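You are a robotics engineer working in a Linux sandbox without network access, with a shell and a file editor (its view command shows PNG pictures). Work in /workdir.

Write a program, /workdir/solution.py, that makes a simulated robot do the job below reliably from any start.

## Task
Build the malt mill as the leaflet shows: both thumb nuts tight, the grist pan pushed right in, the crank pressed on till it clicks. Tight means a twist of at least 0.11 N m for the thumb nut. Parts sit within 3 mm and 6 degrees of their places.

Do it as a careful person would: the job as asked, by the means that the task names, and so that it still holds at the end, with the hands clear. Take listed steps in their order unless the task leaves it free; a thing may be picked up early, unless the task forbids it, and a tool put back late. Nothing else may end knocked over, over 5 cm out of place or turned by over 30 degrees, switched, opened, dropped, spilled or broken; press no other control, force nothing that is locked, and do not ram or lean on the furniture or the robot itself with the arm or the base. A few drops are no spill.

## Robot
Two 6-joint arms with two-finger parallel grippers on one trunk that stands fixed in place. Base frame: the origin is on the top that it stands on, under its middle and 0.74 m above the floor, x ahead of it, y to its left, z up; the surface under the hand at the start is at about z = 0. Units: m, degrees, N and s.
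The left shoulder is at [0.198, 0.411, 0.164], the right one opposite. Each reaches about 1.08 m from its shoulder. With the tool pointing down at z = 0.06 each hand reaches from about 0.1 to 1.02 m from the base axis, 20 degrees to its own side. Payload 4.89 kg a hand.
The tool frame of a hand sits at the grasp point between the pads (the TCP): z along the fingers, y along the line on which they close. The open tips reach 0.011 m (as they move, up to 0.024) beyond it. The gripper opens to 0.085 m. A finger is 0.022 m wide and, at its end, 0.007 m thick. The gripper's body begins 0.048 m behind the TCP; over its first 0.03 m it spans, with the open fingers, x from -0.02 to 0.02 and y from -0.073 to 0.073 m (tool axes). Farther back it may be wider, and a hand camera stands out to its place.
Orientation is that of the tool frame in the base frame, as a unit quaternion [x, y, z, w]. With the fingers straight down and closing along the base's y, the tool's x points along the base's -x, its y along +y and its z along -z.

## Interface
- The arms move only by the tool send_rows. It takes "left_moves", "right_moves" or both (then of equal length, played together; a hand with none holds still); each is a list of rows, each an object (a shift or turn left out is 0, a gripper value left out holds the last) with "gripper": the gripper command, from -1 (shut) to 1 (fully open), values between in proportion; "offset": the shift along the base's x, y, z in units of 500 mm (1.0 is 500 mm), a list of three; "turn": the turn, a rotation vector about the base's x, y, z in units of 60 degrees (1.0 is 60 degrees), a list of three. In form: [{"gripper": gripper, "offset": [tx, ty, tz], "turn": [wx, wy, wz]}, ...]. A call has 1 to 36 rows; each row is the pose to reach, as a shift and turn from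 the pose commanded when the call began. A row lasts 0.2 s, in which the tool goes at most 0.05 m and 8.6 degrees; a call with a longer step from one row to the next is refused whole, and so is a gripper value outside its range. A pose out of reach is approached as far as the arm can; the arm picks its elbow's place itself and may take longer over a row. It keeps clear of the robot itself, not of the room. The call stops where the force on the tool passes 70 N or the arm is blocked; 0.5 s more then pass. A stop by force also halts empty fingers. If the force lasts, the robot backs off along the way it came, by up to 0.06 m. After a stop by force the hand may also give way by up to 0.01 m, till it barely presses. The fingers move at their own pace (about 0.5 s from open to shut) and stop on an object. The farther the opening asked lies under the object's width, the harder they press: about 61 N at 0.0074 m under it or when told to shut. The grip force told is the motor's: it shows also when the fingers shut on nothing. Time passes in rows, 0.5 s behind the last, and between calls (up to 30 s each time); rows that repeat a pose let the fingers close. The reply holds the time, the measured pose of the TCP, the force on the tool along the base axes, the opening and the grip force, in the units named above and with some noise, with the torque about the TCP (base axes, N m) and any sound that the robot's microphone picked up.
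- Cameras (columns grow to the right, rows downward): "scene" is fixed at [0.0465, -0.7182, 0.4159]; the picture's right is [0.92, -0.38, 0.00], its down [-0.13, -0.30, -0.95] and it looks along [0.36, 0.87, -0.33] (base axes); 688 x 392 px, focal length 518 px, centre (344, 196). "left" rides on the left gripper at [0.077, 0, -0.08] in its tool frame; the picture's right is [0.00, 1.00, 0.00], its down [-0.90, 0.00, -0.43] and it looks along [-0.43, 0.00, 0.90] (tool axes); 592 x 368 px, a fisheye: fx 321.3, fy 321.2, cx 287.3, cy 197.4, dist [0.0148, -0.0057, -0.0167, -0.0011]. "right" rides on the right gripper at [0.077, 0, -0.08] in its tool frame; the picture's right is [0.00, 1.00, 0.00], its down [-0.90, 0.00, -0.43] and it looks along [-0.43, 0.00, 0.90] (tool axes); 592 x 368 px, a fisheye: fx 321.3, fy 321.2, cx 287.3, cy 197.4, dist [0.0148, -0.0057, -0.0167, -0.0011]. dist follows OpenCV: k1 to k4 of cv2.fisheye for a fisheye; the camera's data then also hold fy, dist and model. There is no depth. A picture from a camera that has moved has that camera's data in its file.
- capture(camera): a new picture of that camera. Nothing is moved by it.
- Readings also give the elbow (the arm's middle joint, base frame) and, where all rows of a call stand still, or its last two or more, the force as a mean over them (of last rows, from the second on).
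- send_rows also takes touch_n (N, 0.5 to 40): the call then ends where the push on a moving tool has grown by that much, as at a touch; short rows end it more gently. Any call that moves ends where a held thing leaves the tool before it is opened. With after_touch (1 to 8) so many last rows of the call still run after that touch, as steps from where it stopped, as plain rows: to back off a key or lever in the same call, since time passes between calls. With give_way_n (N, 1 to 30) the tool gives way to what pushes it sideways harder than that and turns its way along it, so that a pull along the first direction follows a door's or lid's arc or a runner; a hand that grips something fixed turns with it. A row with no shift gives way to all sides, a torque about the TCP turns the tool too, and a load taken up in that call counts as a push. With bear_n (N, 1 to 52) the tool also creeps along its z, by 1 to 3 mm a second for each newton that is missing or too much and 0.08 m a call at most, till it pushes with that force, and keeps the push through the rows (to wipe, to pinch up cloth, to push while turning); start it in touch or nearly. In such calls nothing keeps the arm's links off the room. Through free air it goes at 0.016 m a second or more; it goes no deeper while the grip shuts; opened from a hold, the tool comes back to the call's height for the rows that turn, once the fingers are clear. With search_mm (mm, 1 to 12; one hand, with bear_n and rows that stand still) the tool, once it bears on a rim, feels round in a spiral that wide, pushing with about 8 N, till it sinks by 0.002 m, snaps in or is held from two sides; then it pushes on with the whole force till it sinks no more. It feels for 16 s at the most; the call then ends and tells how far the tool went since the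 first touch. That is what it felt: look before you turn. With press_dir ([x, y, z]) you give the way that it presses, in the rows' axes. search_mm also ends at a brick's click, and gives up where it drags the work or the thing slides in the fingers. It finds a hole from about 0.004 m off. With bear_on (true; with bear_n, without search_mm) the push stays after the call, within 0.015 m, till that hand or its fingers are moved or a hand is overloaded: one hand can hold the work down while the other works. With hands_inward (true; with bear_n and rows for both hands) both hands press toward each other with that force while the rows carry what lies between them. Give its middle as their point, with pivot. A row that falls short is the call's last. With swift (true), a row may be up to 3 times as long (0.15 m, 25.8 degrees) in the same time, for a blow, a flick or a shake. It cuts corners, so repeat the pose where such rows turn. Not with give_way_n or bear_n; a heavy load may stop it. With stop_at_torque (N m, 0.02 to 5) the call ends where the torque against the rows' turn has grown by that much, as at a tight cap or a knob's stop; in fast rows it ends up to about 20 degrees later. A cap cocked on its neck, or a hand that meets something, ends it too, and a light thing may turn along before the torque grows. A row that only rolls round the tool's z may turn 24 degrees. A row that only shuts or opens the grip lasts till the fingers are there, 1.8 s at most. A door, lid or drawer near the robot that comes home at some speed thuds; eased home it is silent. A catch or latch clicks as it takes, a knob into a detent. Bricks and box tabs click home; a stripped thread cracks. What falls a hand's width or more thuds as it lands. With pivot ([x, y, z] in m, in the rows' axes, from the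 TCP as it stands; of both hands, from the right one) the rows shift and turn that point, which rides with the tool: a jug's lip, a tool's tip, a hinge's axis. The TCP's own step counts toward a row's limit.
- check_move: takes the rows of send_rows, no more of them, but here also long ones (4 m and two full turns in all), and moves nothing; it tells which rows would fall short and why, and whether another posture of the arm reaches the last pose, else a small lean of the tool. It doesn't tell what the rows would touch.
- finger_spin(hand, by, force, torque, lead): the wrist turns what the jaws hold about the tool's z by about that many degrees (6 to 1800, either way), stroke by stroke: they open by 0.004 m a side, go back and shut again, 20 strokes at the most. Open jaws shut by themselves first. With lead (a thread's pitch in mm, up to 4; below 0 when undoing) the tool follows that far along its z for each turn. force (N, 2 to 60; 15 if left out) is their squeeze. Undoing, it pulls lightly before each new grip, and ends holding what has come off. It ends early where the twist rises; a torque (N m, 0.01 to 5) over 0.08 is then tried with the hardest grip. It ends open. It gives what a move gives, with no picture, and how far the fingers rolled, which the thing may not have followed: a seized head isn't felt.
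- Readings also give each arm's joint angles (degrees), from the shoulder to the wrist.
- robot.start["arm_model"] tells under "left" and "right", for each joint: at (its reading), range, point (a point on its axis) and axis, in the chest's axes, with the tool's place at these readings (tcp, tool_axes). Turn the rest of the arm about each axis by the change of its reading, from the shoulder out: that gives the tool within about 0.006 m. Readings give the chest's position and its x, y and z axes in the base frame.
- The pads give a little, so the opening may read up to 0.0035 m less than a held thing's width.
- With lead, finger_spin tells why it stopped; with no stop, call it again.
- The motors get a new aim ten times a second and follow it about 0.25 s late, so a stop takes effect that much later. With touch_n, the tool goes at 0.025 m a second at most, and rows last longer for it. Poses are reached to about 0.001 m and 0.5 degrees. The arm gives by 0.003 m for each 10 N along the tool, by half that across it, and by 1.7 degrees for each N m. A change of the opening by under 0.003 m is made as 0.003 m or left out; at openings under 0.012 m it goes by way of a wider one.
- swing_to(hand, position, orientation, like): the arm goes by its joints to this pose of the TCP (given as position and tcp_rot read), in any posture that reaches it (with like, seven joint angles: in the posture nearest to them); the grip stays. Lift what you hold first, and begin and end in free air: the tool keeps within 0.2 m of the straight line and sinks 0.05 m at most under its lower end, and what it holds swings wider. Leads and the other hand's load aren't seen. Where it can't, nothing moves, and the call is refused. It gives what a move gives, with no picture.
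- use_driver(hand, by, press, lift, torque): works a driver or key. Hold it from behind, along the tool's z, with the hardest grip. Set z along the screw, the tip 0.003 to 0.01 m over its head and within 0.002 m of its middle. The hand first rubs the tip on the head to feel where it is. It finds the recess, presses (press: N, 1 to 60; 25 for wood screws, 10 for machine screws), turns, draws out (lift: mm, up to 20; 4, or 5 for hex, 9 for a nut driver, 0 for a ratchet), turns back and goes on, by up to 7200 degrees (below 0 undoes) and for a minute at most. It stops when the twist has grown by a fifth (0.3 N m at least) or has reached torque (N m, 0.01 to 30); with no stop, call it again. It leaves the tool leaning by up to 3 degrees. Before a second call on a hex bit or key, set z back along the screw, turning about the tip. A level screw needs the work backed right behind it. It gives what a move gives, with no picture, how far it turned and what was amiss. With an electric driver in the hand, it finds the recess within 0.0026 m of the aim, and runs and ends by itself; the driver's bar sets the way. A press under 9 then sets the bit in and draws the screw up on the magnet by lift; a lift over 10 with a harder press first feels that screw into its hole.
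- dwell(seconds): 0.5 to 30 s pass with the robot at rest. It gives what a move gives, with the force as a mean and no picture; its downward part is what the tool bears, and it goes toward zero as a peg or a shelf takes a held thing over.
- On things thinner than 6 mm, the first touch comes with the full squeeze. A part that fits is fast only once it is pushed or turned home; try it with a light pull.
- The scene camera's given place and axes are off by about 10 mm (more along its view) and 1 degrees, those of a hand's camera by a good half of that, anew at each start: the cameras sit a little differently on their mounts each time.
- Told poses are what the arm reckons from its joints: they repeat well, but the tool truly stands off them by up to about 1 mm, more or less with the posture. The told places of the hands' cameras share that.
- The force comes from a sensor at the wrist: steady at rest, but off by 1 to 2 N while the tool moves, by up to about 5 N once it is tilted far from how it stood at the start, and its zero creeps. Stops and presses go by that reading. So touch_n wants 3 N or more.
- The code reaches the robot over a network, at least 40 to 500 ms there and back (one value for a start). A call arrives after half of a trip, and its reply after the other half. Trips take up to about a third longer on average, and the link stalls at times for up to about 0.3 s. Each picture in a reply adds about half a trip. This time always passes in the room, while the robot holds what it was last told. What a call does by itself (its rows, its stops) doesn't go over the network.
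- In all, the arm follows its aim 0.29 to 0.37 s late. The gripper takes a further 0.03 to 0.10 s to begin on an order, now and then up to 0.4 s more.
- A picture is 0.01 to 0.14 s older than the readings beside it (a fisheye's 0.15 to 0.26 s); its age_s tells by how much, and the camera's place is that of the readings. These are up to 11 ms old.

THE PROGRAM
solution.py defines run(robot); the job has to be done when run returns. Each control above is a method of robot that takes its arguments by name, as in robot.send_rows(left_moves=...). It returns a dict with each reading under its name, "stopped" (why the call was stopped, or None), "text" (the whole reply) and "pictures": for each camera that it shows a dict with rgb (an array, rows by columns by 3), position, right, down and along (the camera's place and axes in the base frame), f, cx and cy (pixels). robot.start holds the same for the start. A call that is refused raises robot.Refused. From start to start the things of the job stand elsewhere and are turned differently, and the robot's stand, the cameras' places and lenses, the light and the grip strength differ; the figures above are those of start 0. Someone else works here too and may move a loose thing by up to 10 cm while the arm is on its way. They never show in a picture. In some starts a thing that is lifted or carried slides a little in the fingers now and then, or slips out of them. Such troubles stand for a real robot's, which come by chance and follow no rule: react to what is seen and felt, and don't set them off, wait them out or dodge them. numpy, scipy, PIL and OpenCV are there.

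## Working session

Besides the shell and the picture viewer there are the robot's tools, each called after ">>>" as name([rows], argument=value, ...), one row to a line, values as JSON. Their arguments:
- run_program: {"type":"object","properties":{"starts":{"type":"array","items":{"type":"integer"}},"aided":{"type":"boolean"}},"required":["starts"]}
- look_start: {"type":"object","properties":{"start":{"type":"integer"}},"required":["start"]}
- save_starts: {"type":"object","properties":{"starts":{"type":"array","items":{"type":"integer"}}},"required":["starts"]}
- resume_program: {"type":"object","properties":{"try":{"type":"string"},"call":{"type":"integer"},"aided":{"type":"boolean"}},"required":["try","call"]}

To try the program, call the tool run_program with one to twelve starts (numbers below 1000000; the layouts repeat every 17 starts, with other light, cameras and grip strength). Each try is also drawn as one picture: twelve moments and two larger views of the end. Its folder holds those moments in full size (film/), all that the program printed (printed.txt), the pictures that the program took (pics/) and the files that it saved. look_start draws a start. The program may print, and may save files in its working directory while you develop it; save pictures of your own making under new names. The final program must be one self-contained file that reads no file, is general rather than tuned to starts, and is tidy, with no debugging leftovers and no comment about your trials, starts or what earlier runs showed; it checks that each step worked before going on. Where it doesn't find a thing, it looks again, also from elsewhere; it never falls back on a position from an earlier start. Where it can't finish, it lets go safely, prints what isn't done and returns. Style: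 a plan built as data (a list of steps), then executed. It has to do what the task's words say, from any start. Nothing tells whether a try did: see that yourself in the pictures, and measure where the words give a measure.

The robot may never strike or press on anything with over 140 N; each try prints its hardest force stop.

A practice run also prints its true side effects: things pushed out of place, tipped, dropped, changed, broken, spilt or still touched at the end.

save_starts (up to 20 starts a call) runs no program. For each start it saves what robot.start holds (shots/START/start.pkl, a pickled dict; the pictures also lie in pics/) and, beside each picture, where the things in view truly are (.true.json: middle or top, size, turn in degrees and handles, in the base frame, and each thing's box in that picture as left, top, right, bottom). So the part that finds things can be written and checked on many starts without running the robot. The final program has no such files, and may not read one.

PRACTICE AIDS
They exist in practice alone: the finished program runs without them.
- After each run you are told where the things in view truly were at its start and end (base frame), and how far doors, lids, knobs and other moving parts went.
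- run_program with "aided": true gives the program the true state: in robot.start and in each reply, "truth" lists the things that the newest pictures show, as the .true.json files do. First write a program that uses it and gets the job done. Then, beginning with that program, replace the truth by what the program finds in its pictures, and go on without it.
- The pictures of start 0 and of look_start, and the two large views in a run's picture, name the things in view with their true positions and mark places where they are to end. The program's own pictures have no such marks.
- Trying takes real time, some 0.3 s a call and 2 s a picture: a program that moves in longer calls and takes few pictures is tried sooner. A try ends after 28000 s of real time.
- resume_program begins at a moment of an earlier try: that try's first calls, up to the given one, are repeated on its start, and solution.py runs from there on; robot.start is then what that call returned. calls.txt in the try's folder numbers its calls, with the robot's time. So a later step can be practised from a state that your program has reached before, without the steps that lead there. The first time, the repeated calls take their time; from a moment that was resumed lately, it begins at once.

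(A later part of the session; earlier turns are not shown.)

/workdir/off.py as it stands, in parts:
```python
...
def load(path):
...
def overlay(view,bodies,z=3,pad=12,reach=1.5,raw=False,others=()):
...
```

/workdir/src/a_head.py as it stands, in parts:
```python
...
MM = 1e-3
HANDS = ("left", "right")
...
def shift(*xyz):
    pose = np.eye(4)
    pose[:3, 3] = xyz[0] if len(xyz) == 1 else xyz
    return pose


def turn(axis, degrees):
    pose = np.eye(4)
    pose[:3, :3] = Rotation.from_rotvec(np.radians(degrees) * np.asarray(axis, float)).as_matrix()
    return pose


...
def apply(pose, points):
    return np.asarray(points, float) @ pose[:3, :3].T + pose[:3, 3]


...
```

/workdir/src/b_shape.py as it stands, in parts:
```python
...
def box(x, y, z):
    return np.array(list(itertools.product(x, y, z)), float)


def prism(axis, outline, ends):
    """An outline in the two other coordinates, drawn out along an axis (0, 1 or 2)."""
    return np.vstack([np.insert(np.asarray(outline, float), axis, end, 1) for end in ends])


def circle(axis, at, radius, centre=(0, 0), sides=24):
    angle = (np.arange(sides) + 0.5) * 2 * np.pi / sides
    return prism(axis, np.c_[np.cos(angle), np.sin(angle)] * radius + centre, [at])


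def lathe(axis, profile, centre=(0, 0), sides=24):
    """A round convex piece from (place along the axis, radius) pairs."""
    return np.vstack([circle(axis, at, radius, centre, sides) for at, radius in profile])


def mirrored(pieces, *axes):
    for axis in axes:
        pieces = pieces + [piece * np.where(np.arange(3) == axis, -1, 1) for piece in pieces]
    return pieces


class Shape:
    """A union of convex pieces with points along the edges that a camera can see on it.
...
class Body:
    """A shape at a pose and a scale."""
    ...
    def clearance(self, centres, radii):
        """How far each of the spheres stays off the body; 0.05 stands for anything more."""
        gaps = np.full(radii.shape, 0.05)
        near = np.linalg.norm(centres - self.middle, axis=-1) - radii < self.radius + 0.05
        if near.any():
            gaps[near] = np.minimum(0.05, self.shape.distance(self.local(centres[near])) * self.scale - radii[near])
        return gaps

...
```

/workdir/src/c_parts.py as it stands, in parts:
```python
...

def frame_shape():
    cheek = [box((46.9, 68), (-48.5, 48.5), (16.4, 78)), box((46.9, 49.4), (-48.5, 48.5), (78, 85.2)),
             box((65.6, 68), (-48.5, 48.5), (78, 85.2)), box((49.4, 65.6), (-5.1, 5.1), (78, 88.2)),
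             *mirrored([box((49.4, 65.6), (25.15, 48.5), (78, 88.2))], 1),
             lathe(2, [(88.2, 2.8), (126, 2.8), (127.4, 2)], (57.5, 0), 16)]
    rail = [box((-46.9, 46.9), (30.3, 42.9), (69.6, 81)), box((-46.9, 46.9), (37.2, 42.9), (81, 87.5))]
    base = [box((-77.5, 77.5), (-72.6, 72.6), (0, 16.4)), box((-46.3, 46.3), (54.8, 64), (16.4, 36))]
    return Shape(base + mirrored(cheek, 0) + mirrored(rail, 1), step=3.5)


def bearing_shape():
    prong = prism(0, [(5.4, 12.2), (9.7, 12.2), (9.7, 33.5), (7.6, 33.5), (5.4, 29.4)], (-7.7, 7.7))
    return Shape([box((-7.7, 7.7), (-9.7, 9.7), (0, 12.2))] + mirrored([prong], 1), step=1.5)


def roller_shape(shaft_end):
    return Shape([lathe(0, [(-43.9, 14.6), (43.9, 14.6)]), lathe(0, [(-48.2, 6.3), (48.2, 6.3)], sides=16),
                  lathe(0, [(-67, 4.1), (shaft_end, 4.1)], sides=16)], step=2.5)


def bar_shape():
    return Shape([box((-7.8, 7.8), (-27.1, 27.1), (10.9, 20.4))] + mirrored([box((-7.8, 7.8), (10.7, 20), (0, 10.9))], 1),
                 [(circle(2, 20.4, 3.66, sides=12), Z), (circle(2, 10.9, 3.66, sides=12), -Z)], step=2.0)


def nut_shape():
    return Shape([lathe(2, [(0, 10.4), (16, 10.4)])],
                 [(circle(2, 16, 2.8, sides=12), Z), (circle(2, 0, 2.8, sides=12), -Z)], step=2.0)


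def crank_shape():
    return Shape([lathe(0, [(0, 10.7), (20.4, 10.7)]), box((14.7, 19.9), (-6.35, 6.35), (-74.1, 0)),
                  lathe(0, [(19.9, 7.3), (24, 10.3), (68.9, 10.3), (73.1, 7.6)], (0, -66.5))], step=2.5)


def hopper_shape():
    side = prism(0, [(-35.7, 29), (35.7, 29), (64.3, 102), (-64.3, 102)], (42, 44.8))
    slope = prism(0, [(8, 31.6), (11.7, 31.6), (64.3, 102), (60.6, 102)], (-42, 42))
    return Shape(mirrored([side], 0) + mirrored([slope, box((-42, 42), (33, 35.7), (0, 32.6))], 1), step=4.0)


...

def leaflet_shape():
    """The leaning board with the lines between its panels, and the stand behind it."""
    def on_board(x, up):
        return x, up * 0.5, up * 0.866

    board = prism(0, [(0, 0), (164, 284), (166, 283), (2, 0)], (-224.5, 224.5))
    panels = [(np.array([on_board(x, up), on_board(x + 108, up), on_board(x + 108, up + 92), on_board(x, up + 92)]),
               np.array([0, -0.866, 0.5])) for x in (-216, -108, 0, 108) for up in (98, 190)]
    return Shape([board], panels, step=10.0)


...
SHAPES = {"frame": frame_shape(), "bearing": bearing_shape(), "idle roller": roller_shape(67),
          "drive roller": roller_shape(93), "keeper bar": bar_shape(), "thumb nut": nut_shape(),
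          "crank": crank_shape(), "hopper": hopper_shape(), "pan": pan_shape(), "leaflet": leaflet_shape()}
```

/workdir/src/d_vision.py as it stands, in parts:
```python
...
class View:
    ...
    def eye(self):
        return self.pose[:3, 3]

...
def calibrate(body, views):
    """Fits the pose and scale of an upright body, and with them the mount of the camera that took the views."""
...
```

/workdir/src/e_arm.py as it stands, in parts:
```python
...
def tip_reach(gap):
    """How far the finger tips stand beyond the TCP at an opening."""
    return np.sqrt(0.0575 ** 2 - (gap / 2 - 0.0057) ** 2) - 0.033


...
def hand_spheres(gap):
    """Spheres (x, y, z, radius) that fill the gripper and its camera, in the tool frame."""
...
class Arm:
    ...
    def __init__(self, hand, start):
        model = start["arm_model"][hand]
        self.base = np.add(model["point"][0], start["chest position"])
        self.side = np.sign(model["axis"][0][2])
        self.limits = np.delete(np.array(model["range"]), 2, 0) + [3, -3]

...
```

View /workdir/v/a.png

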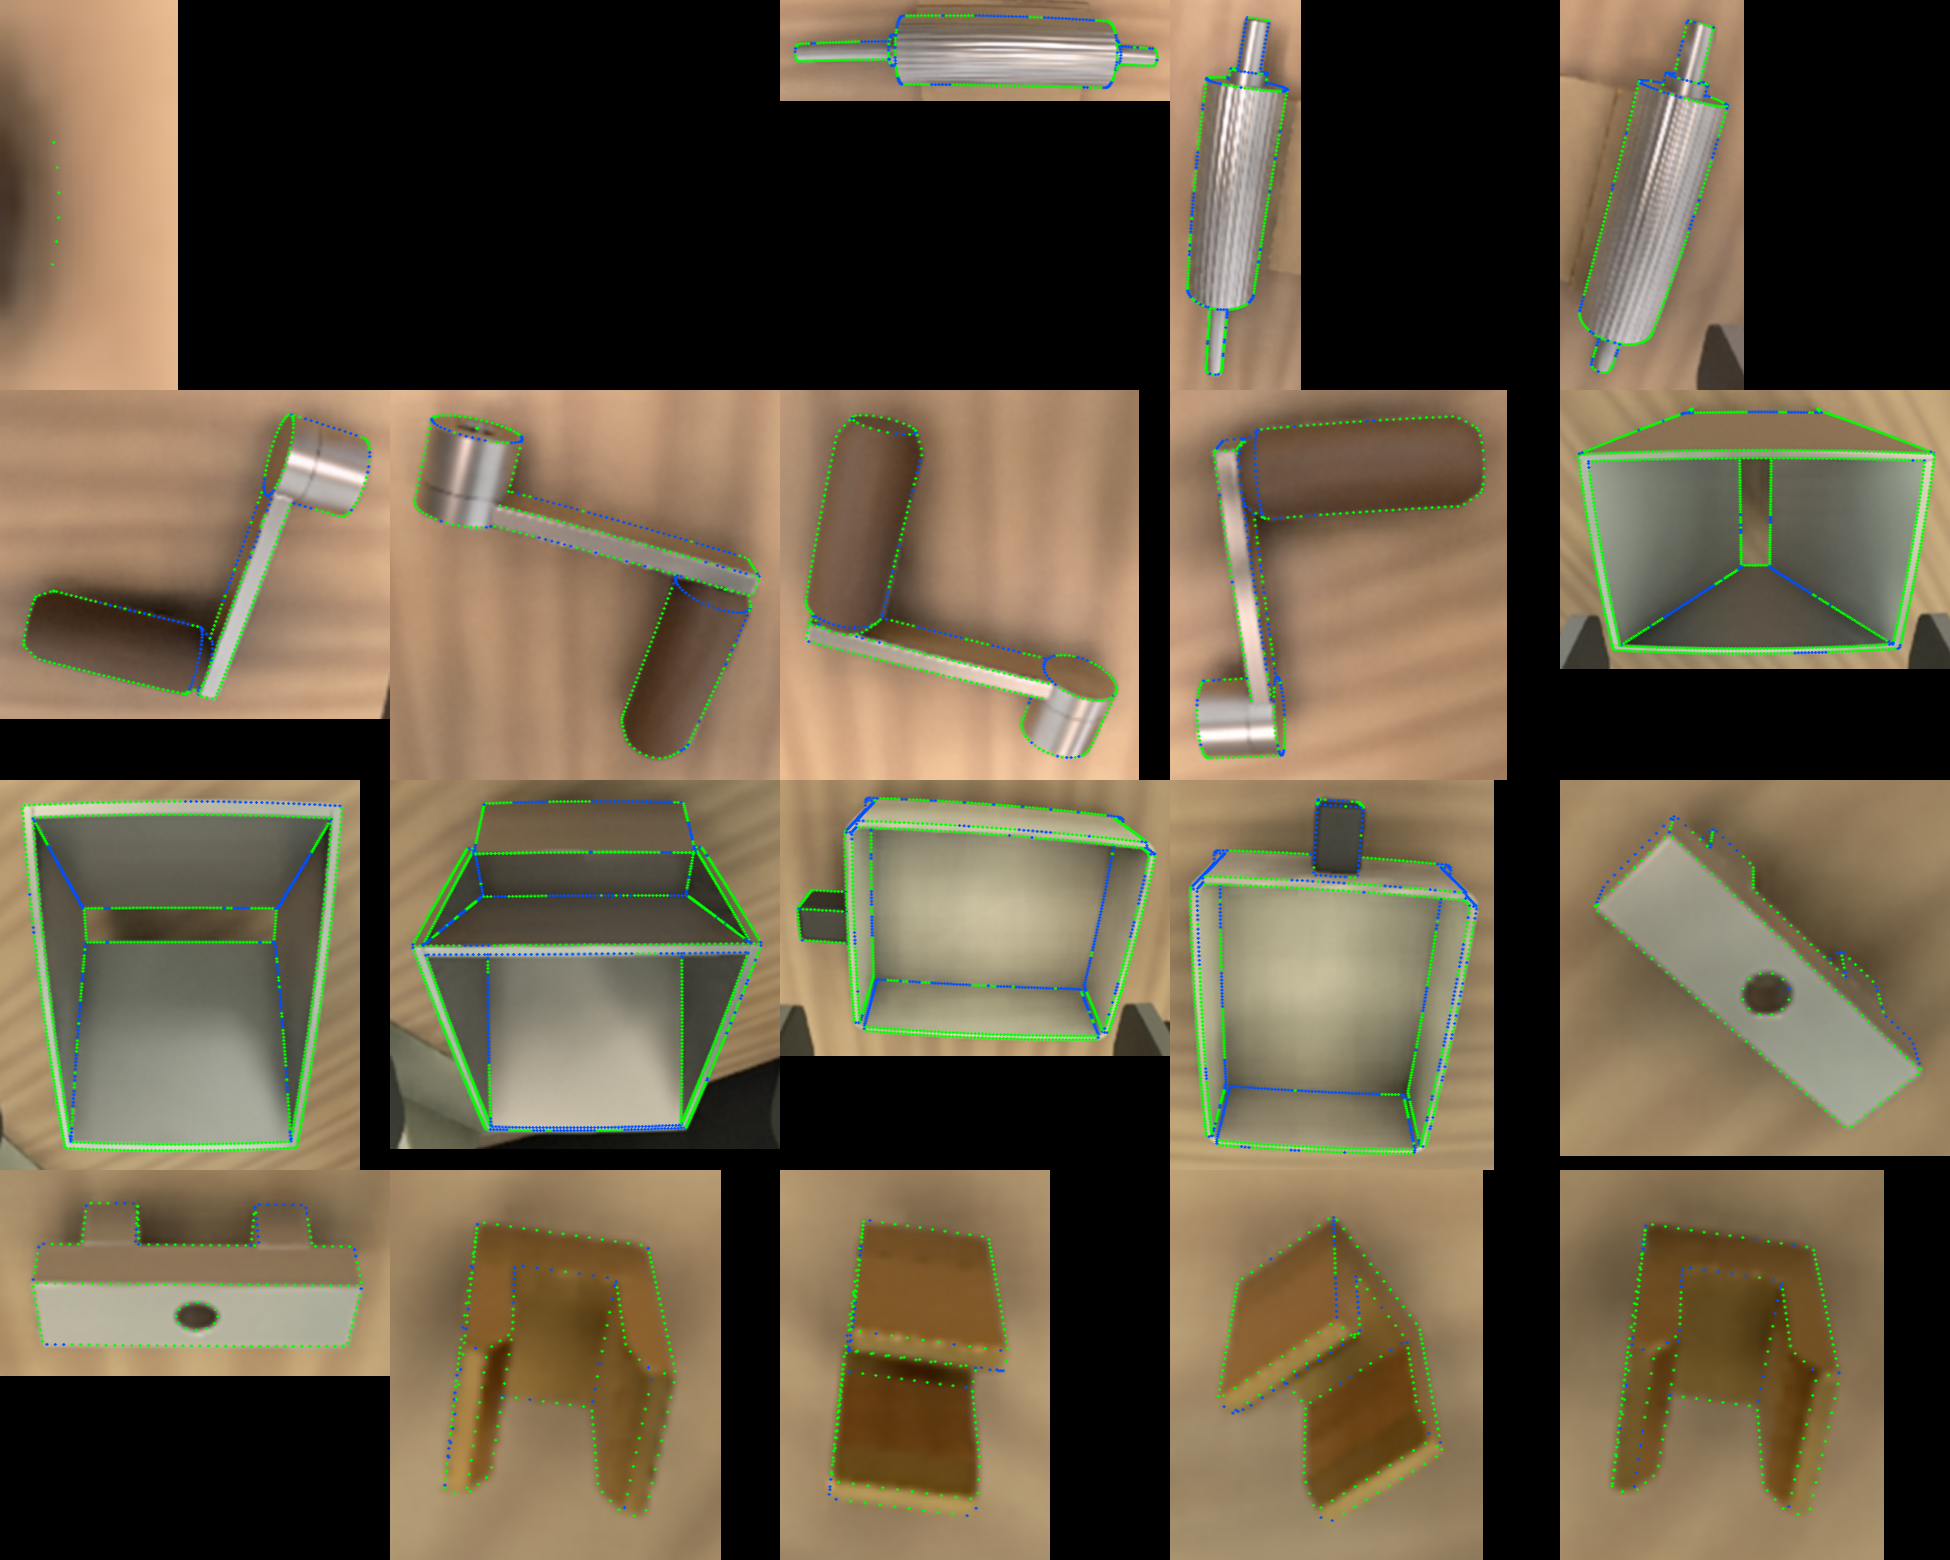

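```bash
cd /workdir && python3 - <<'E'
s=open('src/c_parts.py').read()
a=s.index('def frame_shape');b=s.index('def leaflet_shape')
s=s[:a]+'''def frame_shape():
    cheek = [box((46.8, 68), (-48.4, 48.4), (17.5, 79)), box((46.8, 49.4), (-48.4, 48.4), (79, 86.1)),
             box((65.5, 68), (-48.4, 48.4), (79, 86.1)), box((49.4, 65.5), (-5.1, 5.1), (79, 89.2)),
             *mirrored([box((49.4, 65.5), (25.1, 48.4), (79, 89.2))], 1),
             lathe(2, [(89.2, 2.8), (126.7, 2.8), (128.4, 2)], (57.4, 0), 16)]
    rail = [box((-46.8, 46.8), (30.2, 42.7), (71.1, 82.3)), box((-46.8, 46.8), (37.1, 42.7), (82.3, 88.8))]
    base = [box((-77.5, 77.5), (-72.6, 72.6), (2.4, 17.5)), box((-46.4, 46.4), (54.8, 64), (17.5, 36.4))]
    return Shape(base + mirrored(cheek, 0) + mirrored(rail, 1), step=3.5)


def bearing_shape():
    prong = prism(0, [(5.35, 11.5), (9.7, 11.5), (9.7, 33), (7.6, 33), (5.35, 28.4)], (-7.7, 7.7))
    return Shape([box((-7.7, 7.7), (-9.7, 9.7), (0, 11.5))] + mirrored([prong], 1), step=1.5)


def roller_shape(shaft_end):
    return Shape([lathe(0, [(-43.7, 14.6), (43.7, 14.6)]), lathe(0, [(-48.2, 6.8), (48.2, 6.8)], sides=16),
                  lathe(0, [(-66.8, 4), (shaft_end, 4)], sides=16)], step=2.5)


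def bar_shape():
    return Shape([box((-7.8, 7.8), (-27, 27), (10.8, 20.1))] + mirrored([box((-7.8, 7.8), (10.5, 19.7), (0, 10.8))], 1),
                 [(circle(2, 20.1, 3.65, sides=12), Z), (circle(2, 10.8, 3.65, sides=12), -Z)], step=2.0)


def nut_shape():
    return Shape([lathe(2, [(0, 10.4), (15.8, 10.4)])],
                 [(circle(2, 15.8, 2.8, sides=12), Z), (circle(2, 0, 2.8, sides=12), -Z)], step=2.0)


def crank_shape():
    return Shape([lathe(0, [(0, 10.7), (20.2, 10.7)]), box((14.6, 19.7), (-6.3, 6.3), (-73.6, 0)),
                  lathe(0, [(19.7, 7.2), (23.8, 10.3), (68.1, 10.3), (72.6, 7.6)], (0, -66.1))], step=2.5)


def hopper_shape():
    side = prism(0, [(-35.3, 29.4), (35.3, 29.4), (64.1, 101.8), (-64.1, 101.8)], (42, 44.8))
    slope = prism(0, [(8, 31.9), (11.6, 31.9), (64.1, 101.8), (60.5, 101.8)], (-42, 42))
    return Shape(mirrored([side], 0) + mirrored([slope, box((-42, 42), (32.6, 35.3), (0, 32.8))], 1), step=4.0)


def pan_shape():
    corner = prism(2, [(43.3, 48), (41.1, 48), (38, 50.8), (38, 53.2), (41.8, 51.8)], (0, 40.9))
    return Shape([box((-41.1, 41.1), (-50.8, 50.8), (0, 3)), box((-6.8, 6.8), (-74.9, -53.2), (14, 33))]
                 + mirrored([box((41.1, 43.3), (-48, 48), (0, 40.9))], 0)
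                 + mirrored([box((-38, 38), (50.8, 53.2), (0, 40.9))], 1) + mirrored([corner], 0, 1), step=4.0)


'''+s[b:]
open('src/c_parts.py','w').write(s)
E
python3 - <<'E'
import pickle
D=pickle.load(open('/workdir/runs/006_start4/log.pkl','rb'))
print(D['log'][-1]['state']); print(D['start']['truth'][:3]); print(D['start']['arm_model']['left']['range'])
E
cat runs/006_start4/calls.txt | head -8; grep -A12 "left frame the" runs/006_start7/printed.txt
```

```text
{'stopped': None, 't': 165.2, 'left_position': [0.3876, 0.6546, 0.3666], 'left_tcp_rot': [-0.462, 0.887, 0.002, 0.002], 'left_contact_force': [0.3, -0.5, 0.4], 'left_ft_torque': [0.07, 0.05, 0.0], 'left_finger_gap': 0.0849, 'left_gripper_force': 0.0, 'left_joint angles': [-54.9, -15.2, 0.0, 100.2, 85.3, 90.1, 0.1], 'left_elbow': [0.0019, 0.3251, 0.5739], 'right_position': [0.3, -0.1994, 0.0306], 'right_tcp_rot': [-0.001, 1.0, 0.0, 0.004], 'right_contact_force': [0.0, -0.2, 0.6], 'right_ft_torque': [0.02, 0.0, -0.01], 'right_finger_gap': 0.0, 'right_gripper_force': 53.7, 'right_joint angles': [18.3, -5.0, 0.0, 148.6, 143.9, 90.1, 18.2], 'right_elbow': [0.023, -0.425, 0.5871], 'chest position': [-0.0001, -0.0001, 0.1639], 'chest axes': [[1.0, 0.0, 0.0], [0.0, 1.0, 0.0], [0.0, 0.0, 1.0]], 'arm_model': {'left': {'at': [10.73, 1.58, 0.0, 96.84, 98.43, 89.99, 10.72], 'range': [[-170.0, 170.0], [-95.0, 112.0], [0.0, 0.0], [2.0, 164.0], [-66.0, 273.0], [-170.0, 170.0], [-175.0, 175.0]], 'point': [[0.06, 0.42, 0.0], [0.0343, 0.2844, 0.0], [0.0343, 0.2844, 0.0], [0.0702, 0.4109, 0.4249], [0.4512, 0.3387, 0.3674], [0.4276, 0.2139, 0.3674], [0.5258, 0.1953, 0.2675]], 'axis': [[0.0, 0.0, -1.0], [0.1862, 0.9825, 0.0], [0.0, 0.0, 0.0], [0.1862, 0.9825, 0.0], [-0.1862, -0.9825, 0.0], [0.9825, -0.1862, 0.0001], [-0.0001, 0.0002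, 1.0]], 'slides': [False, False, False, False, False, False, False], 'tcp': [0.5258, 0.1953, 0.1254], 'tool_axes': [[-1.0, 0.0002, -0.0001], [0.0002, 1.0, -0.0002], [0.0001, -0.0002, -1.0]]}, 'right': {'at': [10.67, 1.03, 0.0, 91.66, 92.65, 89.98, 10.7], 'range': [[-170.0, 170.0], [-95.0, 112.0], [0.0, 0.0], [2.0, 164.0], [-66.0, 273.0], [-170.0, 170.0], [-175.0, 175.0]], 'point': [[0.06, -0.42, 0.0], [0.0345, -0.2844, 0.0], [0.0345, -0.2844, 0.0], [0.0662, -0.4117, 0.425], [0.451, -0.3392, 0.4066], [0.4275, -0.2144, 0.4066], [0.5257, -0.1959, 0.3065]], 'axis': [[0.0, 0.0, 1.0], [-0.1851, 0.9827, 0.0], [0.0, 0.0, 0.0], [-0.1851, 0.9827, 0.0], [0.1851, -0.9827, 0.0], [-0.9827, -0.1851, 0.0007], [-0.0007, 0.0002, -1.0]], 'slides': [False, False, False, False, False, False, False], 'tcp': [0.5256, -0.1959, 0.1645], 'tool_axes': [[-1.0, 0.0007, 0.0007], [0.0007, 1.0, 0.0002], [-0.0007, 0.0002, -1.0]]}}, "left joints allow a turn about the tool's z of": [170.0, -170.0], "right joints allow a turn about the tool's z of": [150.0, -190.0], 'stopped in row 20 (left hand)': "the force on the tool changed by as much as was asked; the commanded pose now lies on the row's line, as far along as the tool got", 'left_mean force': [-0.18, -0.24, -0.33], 'right_mean force': [0.18, 0.01, 0.37]}
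[{'name': 'mill frame', 'centre': [0.356, 0.003, 0.055], 'size': [0.158, 0.148, 0.131], 'yaw': -88.0, 'tilt': 0, 'foot_top_z': [-0.01, 0.121]}, {'name': 'bronze bearing', 'centre': [0.251, 0.116, 0.007], 'size': [0.016, 0.02, 0.034], 'yaw': 123.0, 'tilt': 0, 'foot_top_z': [-0.01, 0.024]}, {'name': 'bronze bearing', 'centre': [0.246, 0.218, 0.007], 'size': [0.016, 0.02, 0.034], 'yaw': 114.0, 'tilt': 0, 'foot_top_z': [-0.01, 0.024]}]
[[-170.0, 170.0], [-95.0, 112.0], [0.0, 0.0], [2.0, 164.0], [-66.0, 273.0], [-170.0, 170.0], [-175.0, 175.0]]
1 4.1 s send_rows
2 8.3 s send_rows
3 11.4 s send_rows
4 11.8 s capture
5 15.0 s send_rows
6 15.3 s capture
7 18.3 s send_rows
8 18.6 s capture
left frame the left arm didn't get through: it fell short 002, 0.001]
right_contact_force: [-0.6, 0.2, -0.9]
right_ft_torque: [-0.03, -0.09, 0.0]
right_finger_gap: 0.0851
right_gripper_force: 0.1
right_joint angles: [-54.9, -15.1, 0.0, 100.2, 85.3, 90.2, 0.0]
right_elbow: [0.002, -0.325, 0.5739]
left joints allow a turn about the tool's z of: [0.0, -320.0]
chest position: [0.0, -0.0, 0.1638]
chest axes: [[1.0, 0.0, 0.0], [0.0, 1.0, 0.0], [0.0, 0.0, 1.0]]
left touch stopped in row 21 (left hand): the force on the tool changed by as much as was asked; the commanded pose now lies on the row's line, as far along as the tool got 0.0169 [-0.1  0.   0.5] table -0.007
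right touch stopped in row 19 (right hand): the force on the tool changed by as much as was asked; the commanded pose now lies on the row's line, as far along as the tool got 0.0166 [ 0.2 -0.1  0.6] table -0.007
real 111.70743536949158
```

```bash
cd /workdir && sed -i 's/self.limits = np.delete(np.array(model\["range"\]), 2, 0) + \[3, -3\]/self.limits = np.delete(np.array(model["range"]), 2, 0) + np.outer([6, 6, 4, 4, 6, 13], [1, -1])/' src/e_arm.py
cat > src/f_grasps.py <<'E'


# ---------------------------------------------------------------- ways to hold the parts

@dataclass(frozen=True)
class Grasp:
    """The tool's pose in a part's frame, the width held there and how second-rate the hold is."""
    tool: np.ndarray
    width: float
    cost: float


@dataclass(frozen=True)
class Handle:
    """Two opposite faces of a part, in millimetres. The fingers may come at them from any of the angles,
    counted about the closing axis from the usual approach, and go past the centre by any of the depths."""
    centre: tuple
    closing: np.ndarray
    width: float
    depths: tuple
    angles: tuple = tuple(np.arange(-180, 180, 22.5))
    approach: np.ndarray = field(default_factory=lambda: -Z)
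    cost: float = 0.0

    def grasps(self, scale):
        width = self.width * scale * MM
        for angle, (rank, depth), side in itertools.product(self.angles, enumerate(self.depths), (1, -1)):
            z = apply(turn(self.closing, angle), self.approach)
            tool = shift(np.array(self.centre) * scale * MM + z * (depth * MM - tip_reach(width)))
            tool[:3, :3] = np.c_[np.cross(side * self.closing, z), side * self.closing, z]
            yield Grasp(tool, width, self.cost + 0.5 * rank)


HANDLES = {
    "bearing": [Handle((0, 0, 21), X, 15.4, (7, 2, -2)), Handle((0, 0, 16), Y, 19.4, (6, 1, -2), cost=1)],
    "idle roller": [Handle((0, 0, 0), Y, 29.2, (4.5,), (0, -20, 20, -40, 40))],
    "drive roller": [Handle((1.5, 0, 0), Y, 29.2, (3.5,), (0, -20, 20, -40, 40))],
    "keeper bar": [Handle((0, 0, 15), X, 15.6, (3, -2, -5)), Handle((0, 0, 15), Y, 54, (3, -2), cost=1)],
    "thumb nut": [Handle((0, 0, 8), Y, 20.8, (5, 1, -2))],
    "crank": [Handle((17.2, 0, -33), X, 5.1, (3, 0), (-20, -45, -60, -120, -135, -160, 20, 45, 60, 120, 135, 160))],
    "hopper": [Handle((43.4, 0, 90), X, 2.8, (10,), (0, -22.5, 22.5, -45, 45))],
    "pan": [Handle((0, -66, 24), X, 13.6, (3, 0), (0, 22.5, 45, 60))]}

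HALF_TURN = [np.eye(4), turn(Z, 180)]
ROLLS = [turn(X, angle) for angle in (0, -14, 14, -28, 28)]
SYMMETRIES = {"bearing": HALF_TURN, "keeper bar": HALF_TURN, "hopper": HALF_TURN, "drive roller": ROLLS,
              "idle roller": [a @ b for a in HALF_TURN for b in ROLLS], "crank": [np.eye(4)], "pan": [np.eye(4)],
              "thumb nut": [turn(Z, angle) for angle in range(0, 360, 20)]}
E
cat > dev_log.py <<'E'


import pickle, time
LOG=[];TRACE=[];T0=time.time()
def show(T): return np.r_[(T[:3,3]*1000).round(2),Rotation.from_matrix(T[:3,:3]).as_euler('xyz',degrees=True).round(2)].tolist()
KNOWN=('position','tcp_rot','contact_force','ft_torque','finger_gap','gripper_force','joint angles','elbow','mean force','chest','joints allow','arm_model','pictures','truth')
def note(*a): TRACE.append('   # '+' '.join(str(np.round(x,3).tolist()) if isinstance(x,(float,np.floating,np.ndarray)) else str(x) for x in a))
def _wrap(rig):
    inner=rig.call;n=[0]
    def call(control,**a):
        rep=inner(control,**a);n[0]+=1
        if control=='capture':
            LOG.append(dict(cam=a['camera'],pic=rep['pictures'][a['camera']],tag=TAG[0],state={k:v for k,v in rig.state.items() if k not in('pictures','truth','text','arm_model')},truth=rep.get('truth')))
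            TRACE.append(f"{n[0]} capture {a['camera']} [{len(LOG)-1}] {TAG[0]}")
        elif control!='check_move':
            hs=[h for h in HANDS if h+'_moves' in a or a.get('hand')==h] or HANDS
            o={k:(len(v) if k.endswith('moves') else np.round(v,3).tolist() if isinstance(v,(list,float)) else v) for k,v in a.items()}
            x={k:v for k,v in rep.items() if not any(w in k for w in KNOWN) and k not in('t','text','stopped')}
            TRACE.append(f"{n[0]} t{rep['t']} {control if control!='send_rows' else ''} {o} "+' '.join(f"{(np.array(rep[h+'_position'])*1e3).round(1).tolist()} F{rep[h+'_contact_force']} gap{rep[h+'_finger_gap']*1e3:.1f} g{rep[h+'_gripper_force']}" for h in hs)+(f" STOP {rep['stopped'][:110]}" if rep['stopped'] and not x else '')+(f' {x}' if x else ''))
        return rep
    rig.call=call
TAG=['']
def _save(robot,rig=None,**k):
    pickle.dump(dict(start=robot.start,log=LOG,mounts={h:m.error for h,m in rig.mounts.items()} if rig else {},**k),open('log.pkl','wb'))
    open('trace.txt','w').write('\n'.join(TRACE)+'\n');print('real %.0f'%(time.time()-T0))
def truth_bodies(truth,s=None):
    out=[]
    if s is None: s=[t for t in truth if t['name']=='mill frame'][0]['size'][0]/.1553
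    for t in truth:
        n=t['name'];c=np.array(t['centre']);y=t['yaw'];foot=t['foot_top_z'][0]
        k={'mill frame':'frame','bronze bearing':'bearing','malt hopper':'hopper','grist pan':'pan','mill crank':'crank'}.get(n,n)
        if k not in SHAPES: continue
        T=shift(c[0],c[1],foot)@turn(Z,y);sc=s
        if k=='pan':T=T@shift(0,.0108*s,0)
        if 'roller' in k:T=shift(c)@turn(Z,y-90)@shift(-.013*s*(k[0]=='d'),0,0)
        if k=='crank':T=shift(c)@turn(Z,y-90)@shift(-.0366*s,-.033*s,0)@turn(X,90)
        if k=='leaflet':sc=t['size'][0]/.449;T=T@shift(0,-.104*sc,0)
        out.append(Body(SHAPES[k],T,sc,k))
    return out
E
cat > t4.py <<'E'
from off import *
import mock
# seat clearances of the designed grasps, and feasibility of direct transfers in every layout
SE={'bearing':[(57.4,15.1,79),(-57.4,15.1,79),(57.4,-15.1,79),(-57.4,-15.1,79)],'idle roller':[(0,15.1,94.5)],'drive roller':[(0,-15.1,99.5)],'keeper bar':[(57.4,0,101.2),(-57.4,0,101.2)],'thumb nut':[(57.4,0,121.3),(-57.4,0,121.3)],'crank':[(78.5,-15.1,94.5)],'hopper':[(0,0,82.3)],'pan':[(0,1.6,17.5)]}
asm=[Body(SHAPES['frame'],np.eye(4))]
for k,seats in SE.items():
    for n,s in enumerate(seats):
        S=shift(np.array(s)*MM);res=[]
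        for g in (g for h in HANDLES[k] for g in h.grasps(1)):
            for sy in SYMMETRIES[k][:5]:
                T=S@sy@g.tool
                if T[2,2]>-.3: continue
                sp=hand_spheres(g.width+.004);c=apply(T,sp[:,:3]);cl=min(b.clearance(c,sp[:,3]).min() for b in asm)
                if cl>-.001:res.append((int(round(np.degrees(np.arctan2(T[0,2],-T[2,2])))),int(round(np.degrees(np.arctan2(T[1,2],-T[2,2])))),g.cost,round(float(cl*1e3),1)))
        if n in(0,2):print(k,n,sorted(set(res)))
        asm.append(Body(SHAPES[k],S))
E
python3 t4.py
```

```text
bearing 0 [(0, -68, 0.0, 2.2), (0, -68, 0.5, 3.9), (0, -68, 1.0, 4.3), (0, -45, 0.0, 2.5), (0, -45, 0.5, 5.1), (0, -45, 1.0, 6.6), (0, -22, 0.0, 4.1), (0, -22, 0.5, 6.8), (0, -22, 1.0, 9.9), (0, 0, 0.0, 5.2), (0, 0, 0.5, 8.7), (0, 0, 1.0, 8.7), (0, 22, 0.0, 4.1), (0, 22, 0.5, 6.8), (0, 22, 1.0, 7.0), (0, 45, 0.0, 2.5), (0, 45, 0.5, 5.1), (0, 45, 1.0, 6.6), (0, 68, 0.0, 2.2), (0, 68, 0.5, 3.9), (0, 68, 1.0, 4.3)]
bearing 2 [(0, -68, 0.0, 2.0), (0, -68, 0.5, 2.0), (0, -68, 1.0, 2.0), (0, -45, 0.0, 2.0), (0, -45, 0.5, 2.1), (0, -45, 1.0, 2.0), (0, -22, 0.0, 4.1), (0, -22, 0.5, 5.0), (0, -22, 1.0, 5.1), (0, 0, 0.0, 5.2), (0, 0, 0.5, 8.7), (0, 0, 1.0, 8.7), (0, 22, 0.0, 4.1), (0, 22, 0.5, 6.8), (0, 22, 1.0, 9.9), (0, 45, 0.0, 2.5), (0, 45, 0.5, 5.1), (0, 45, 1.0, 6.6), (0, 68, 0.0, 2.2), (0, 68, 0.5, 3.9), (0, 68, 1.0, 4.3)]
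idle roller 0 [(-41, 14, 0.0, 1.2), (-22, 28, 0.0, 8.4), (-21, 14, 0.0, 3.3), (0, 0, 0.0, 1.0), (0, 14, 0.0, 5.9), (0, 28, 0.0, 10.9), (21, 14, 0.0, 3.3), (22, 28, 0.0, 8.4), (41, 14, 0.0, 1.2)]
drive roller 0 [(0, 28, 0.0, 0.4)]
keeper bar 0 [(-68, 0, 1.0, 4.2), (-68, 0, 1.5, 4.2), (-45, 0, 1.0, 4.2), (-45, 0, 1.5, 4.9), (-22, 0, 1.0, 4.4), (-22, 0, 1.5, 6.7), (0, -68, 0.0, -0.3), (0, -68, 0.5, -0.3), (0, -68, 1.0, -0.1), (0, -45, 0.0, 0.6), (0, -45, 0.5, 2.4), (0, -45, 1.0, 3.7), (0, -22, 0.0, 1.9), (0, -22, 0.5, 4.6), (0, -22, 1.0, 6.7), (0, 0, 0.0, -0.1), (0, 0, 0.5, 4.7), (0, 0, 1.0, 5.7), (0, 0, 1.0, 7.1), (0, 0, 1.5, 9.0), (0, 22, 0.5, 1.1), (0, 22, 1.0, 3.4), (0, 45, 1.0, -0.9), (22, 0, 1.0, 4.4), (22, 0, 1.5, 6.7), (45, 0, 1.0, 4.2), (45, 0, 1.5, 1.9), (45, 0, 1.5, 4.9)]
thumb nut 0 [(-50, -64, 0.0, -0.1), (-50, -64, 0.5, 0.3), (-50, -64, 1.0, -0.2), (-45, 0, 0.5, 0.2), (-45, 0, 1.0, 2.5), (-43, -19, 0.5, 0.2), (-43, -19, 1.0, 2.4), (-37, -33, 0.5, 0.2), (-37, -33, 1.0, 2.4), (-27, -41, 0.0, 0.5), (-27, -41, 0.5, 1.1), (-27, -41, 1.0, 2.6), (-23, -67, 0.0, 3.6), (-23, -67, 0.5, 3.7), (-23, -67, 1.0, 3.5), (-22, 0, 0.0, -0.4), (-22, 0, 0.5, 3.3), (-22, 0, 1.0, 6.1), (-21, -8, 0.0, -0.4), (-21, -8, 0.5, 3.2), (-21, -8, 1.0, 6.0), (-18, -15, 0.0, -0.4), (-18, -15, 0.5, 3.2), (-18, -15, 1.0, 6.0), (-12, -20, 0.0, 0.7), (-12, -20, 0.5, 3.6), (-12, -20, 1.0, 6.2), (-10, -45, 0.0, 3.7), (-10, -45, 0.5, 4.2), (-10, -45, 1.0, 5.2), (-4, -22, 0.0, 4.0), (-4, -22, 0.5, 6.0), (-4, -22, 1.0, 8.0), (0, 0, 0.0, 2.4), (0, 0, 0.0, 2.8), (0, 0, 0.0, 5.4), (0, 0, 0.5, 6.4), (0, 0, 0.5, 6.7), (0, 0, 0.5, 8.5), (0, 0, 1.0, 9.4), (0, 0, 1.0, 9.6), (0, 0, 1.0, 11.0), (4, 22, 0.0, 4.0), (4, 22, 0.5, 6.0), (4, 22, 1.0, 8.0), (10, 45, 0.0, 3.7), (10, 45, 0.5, 4.2), (10, 45, 1.0, 5.2), (12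, 20, 0.0, 0.7), (12, 20, 0.5, 3.6), (12, 20, 1.0, 6.2), (18, 15, 0.0, -0.4), (18, 15, 0.5, 3.2), (18, 15, 1.0, 6.0), (21, 8, 0.0, -0.4), (21, 8, 0.5, 3.2), (21, 8, 1.0, 6.0), (22, 0, 0.0, -0.4), (22, 0, 0.5, 3.3), (22, 0, 1.0, 6.1), (23, 67, 0.0, 3.6), (23, 67, 0.5, 3.7), (23, 67, 1.0, 3.5), (27, 41, 0.0, 0.5), (27, 41, 0.5, 1.1), (27, 41, 1.0, 2.6), (37, 33, 0.5, 0.2), (37, 33, 1.0, 2.4), (43, 19, 0.5, 0.2), (43, 19, 1.0, 2.4), (45, 0, 0.5, 0.2), (45, 0, 1.0, 2.5), (50, 64, 0.0, -0.1), (50, 64, 0.5, 0.3), (50, 64, 1.0, -0.2)]
crank 0 []
hopper 0 [(0, -45, 0.0, 20.9), (0, -22, 0.0, 21.8), (0, 0, 0.0, 24.3), (0, 22, 0.0, 21.8), (0, 45, 0.0, 20.9)]
pan 0 [(0, 45, 0.0, 0.2), (0, 45, 0.0, 14.7), (0, 45, 0.5, 2.3), (0, 45, 0.5, 16.9), (0, 60, 0.0, 13.5), (0, 60, 0.5, 15.0)]
```

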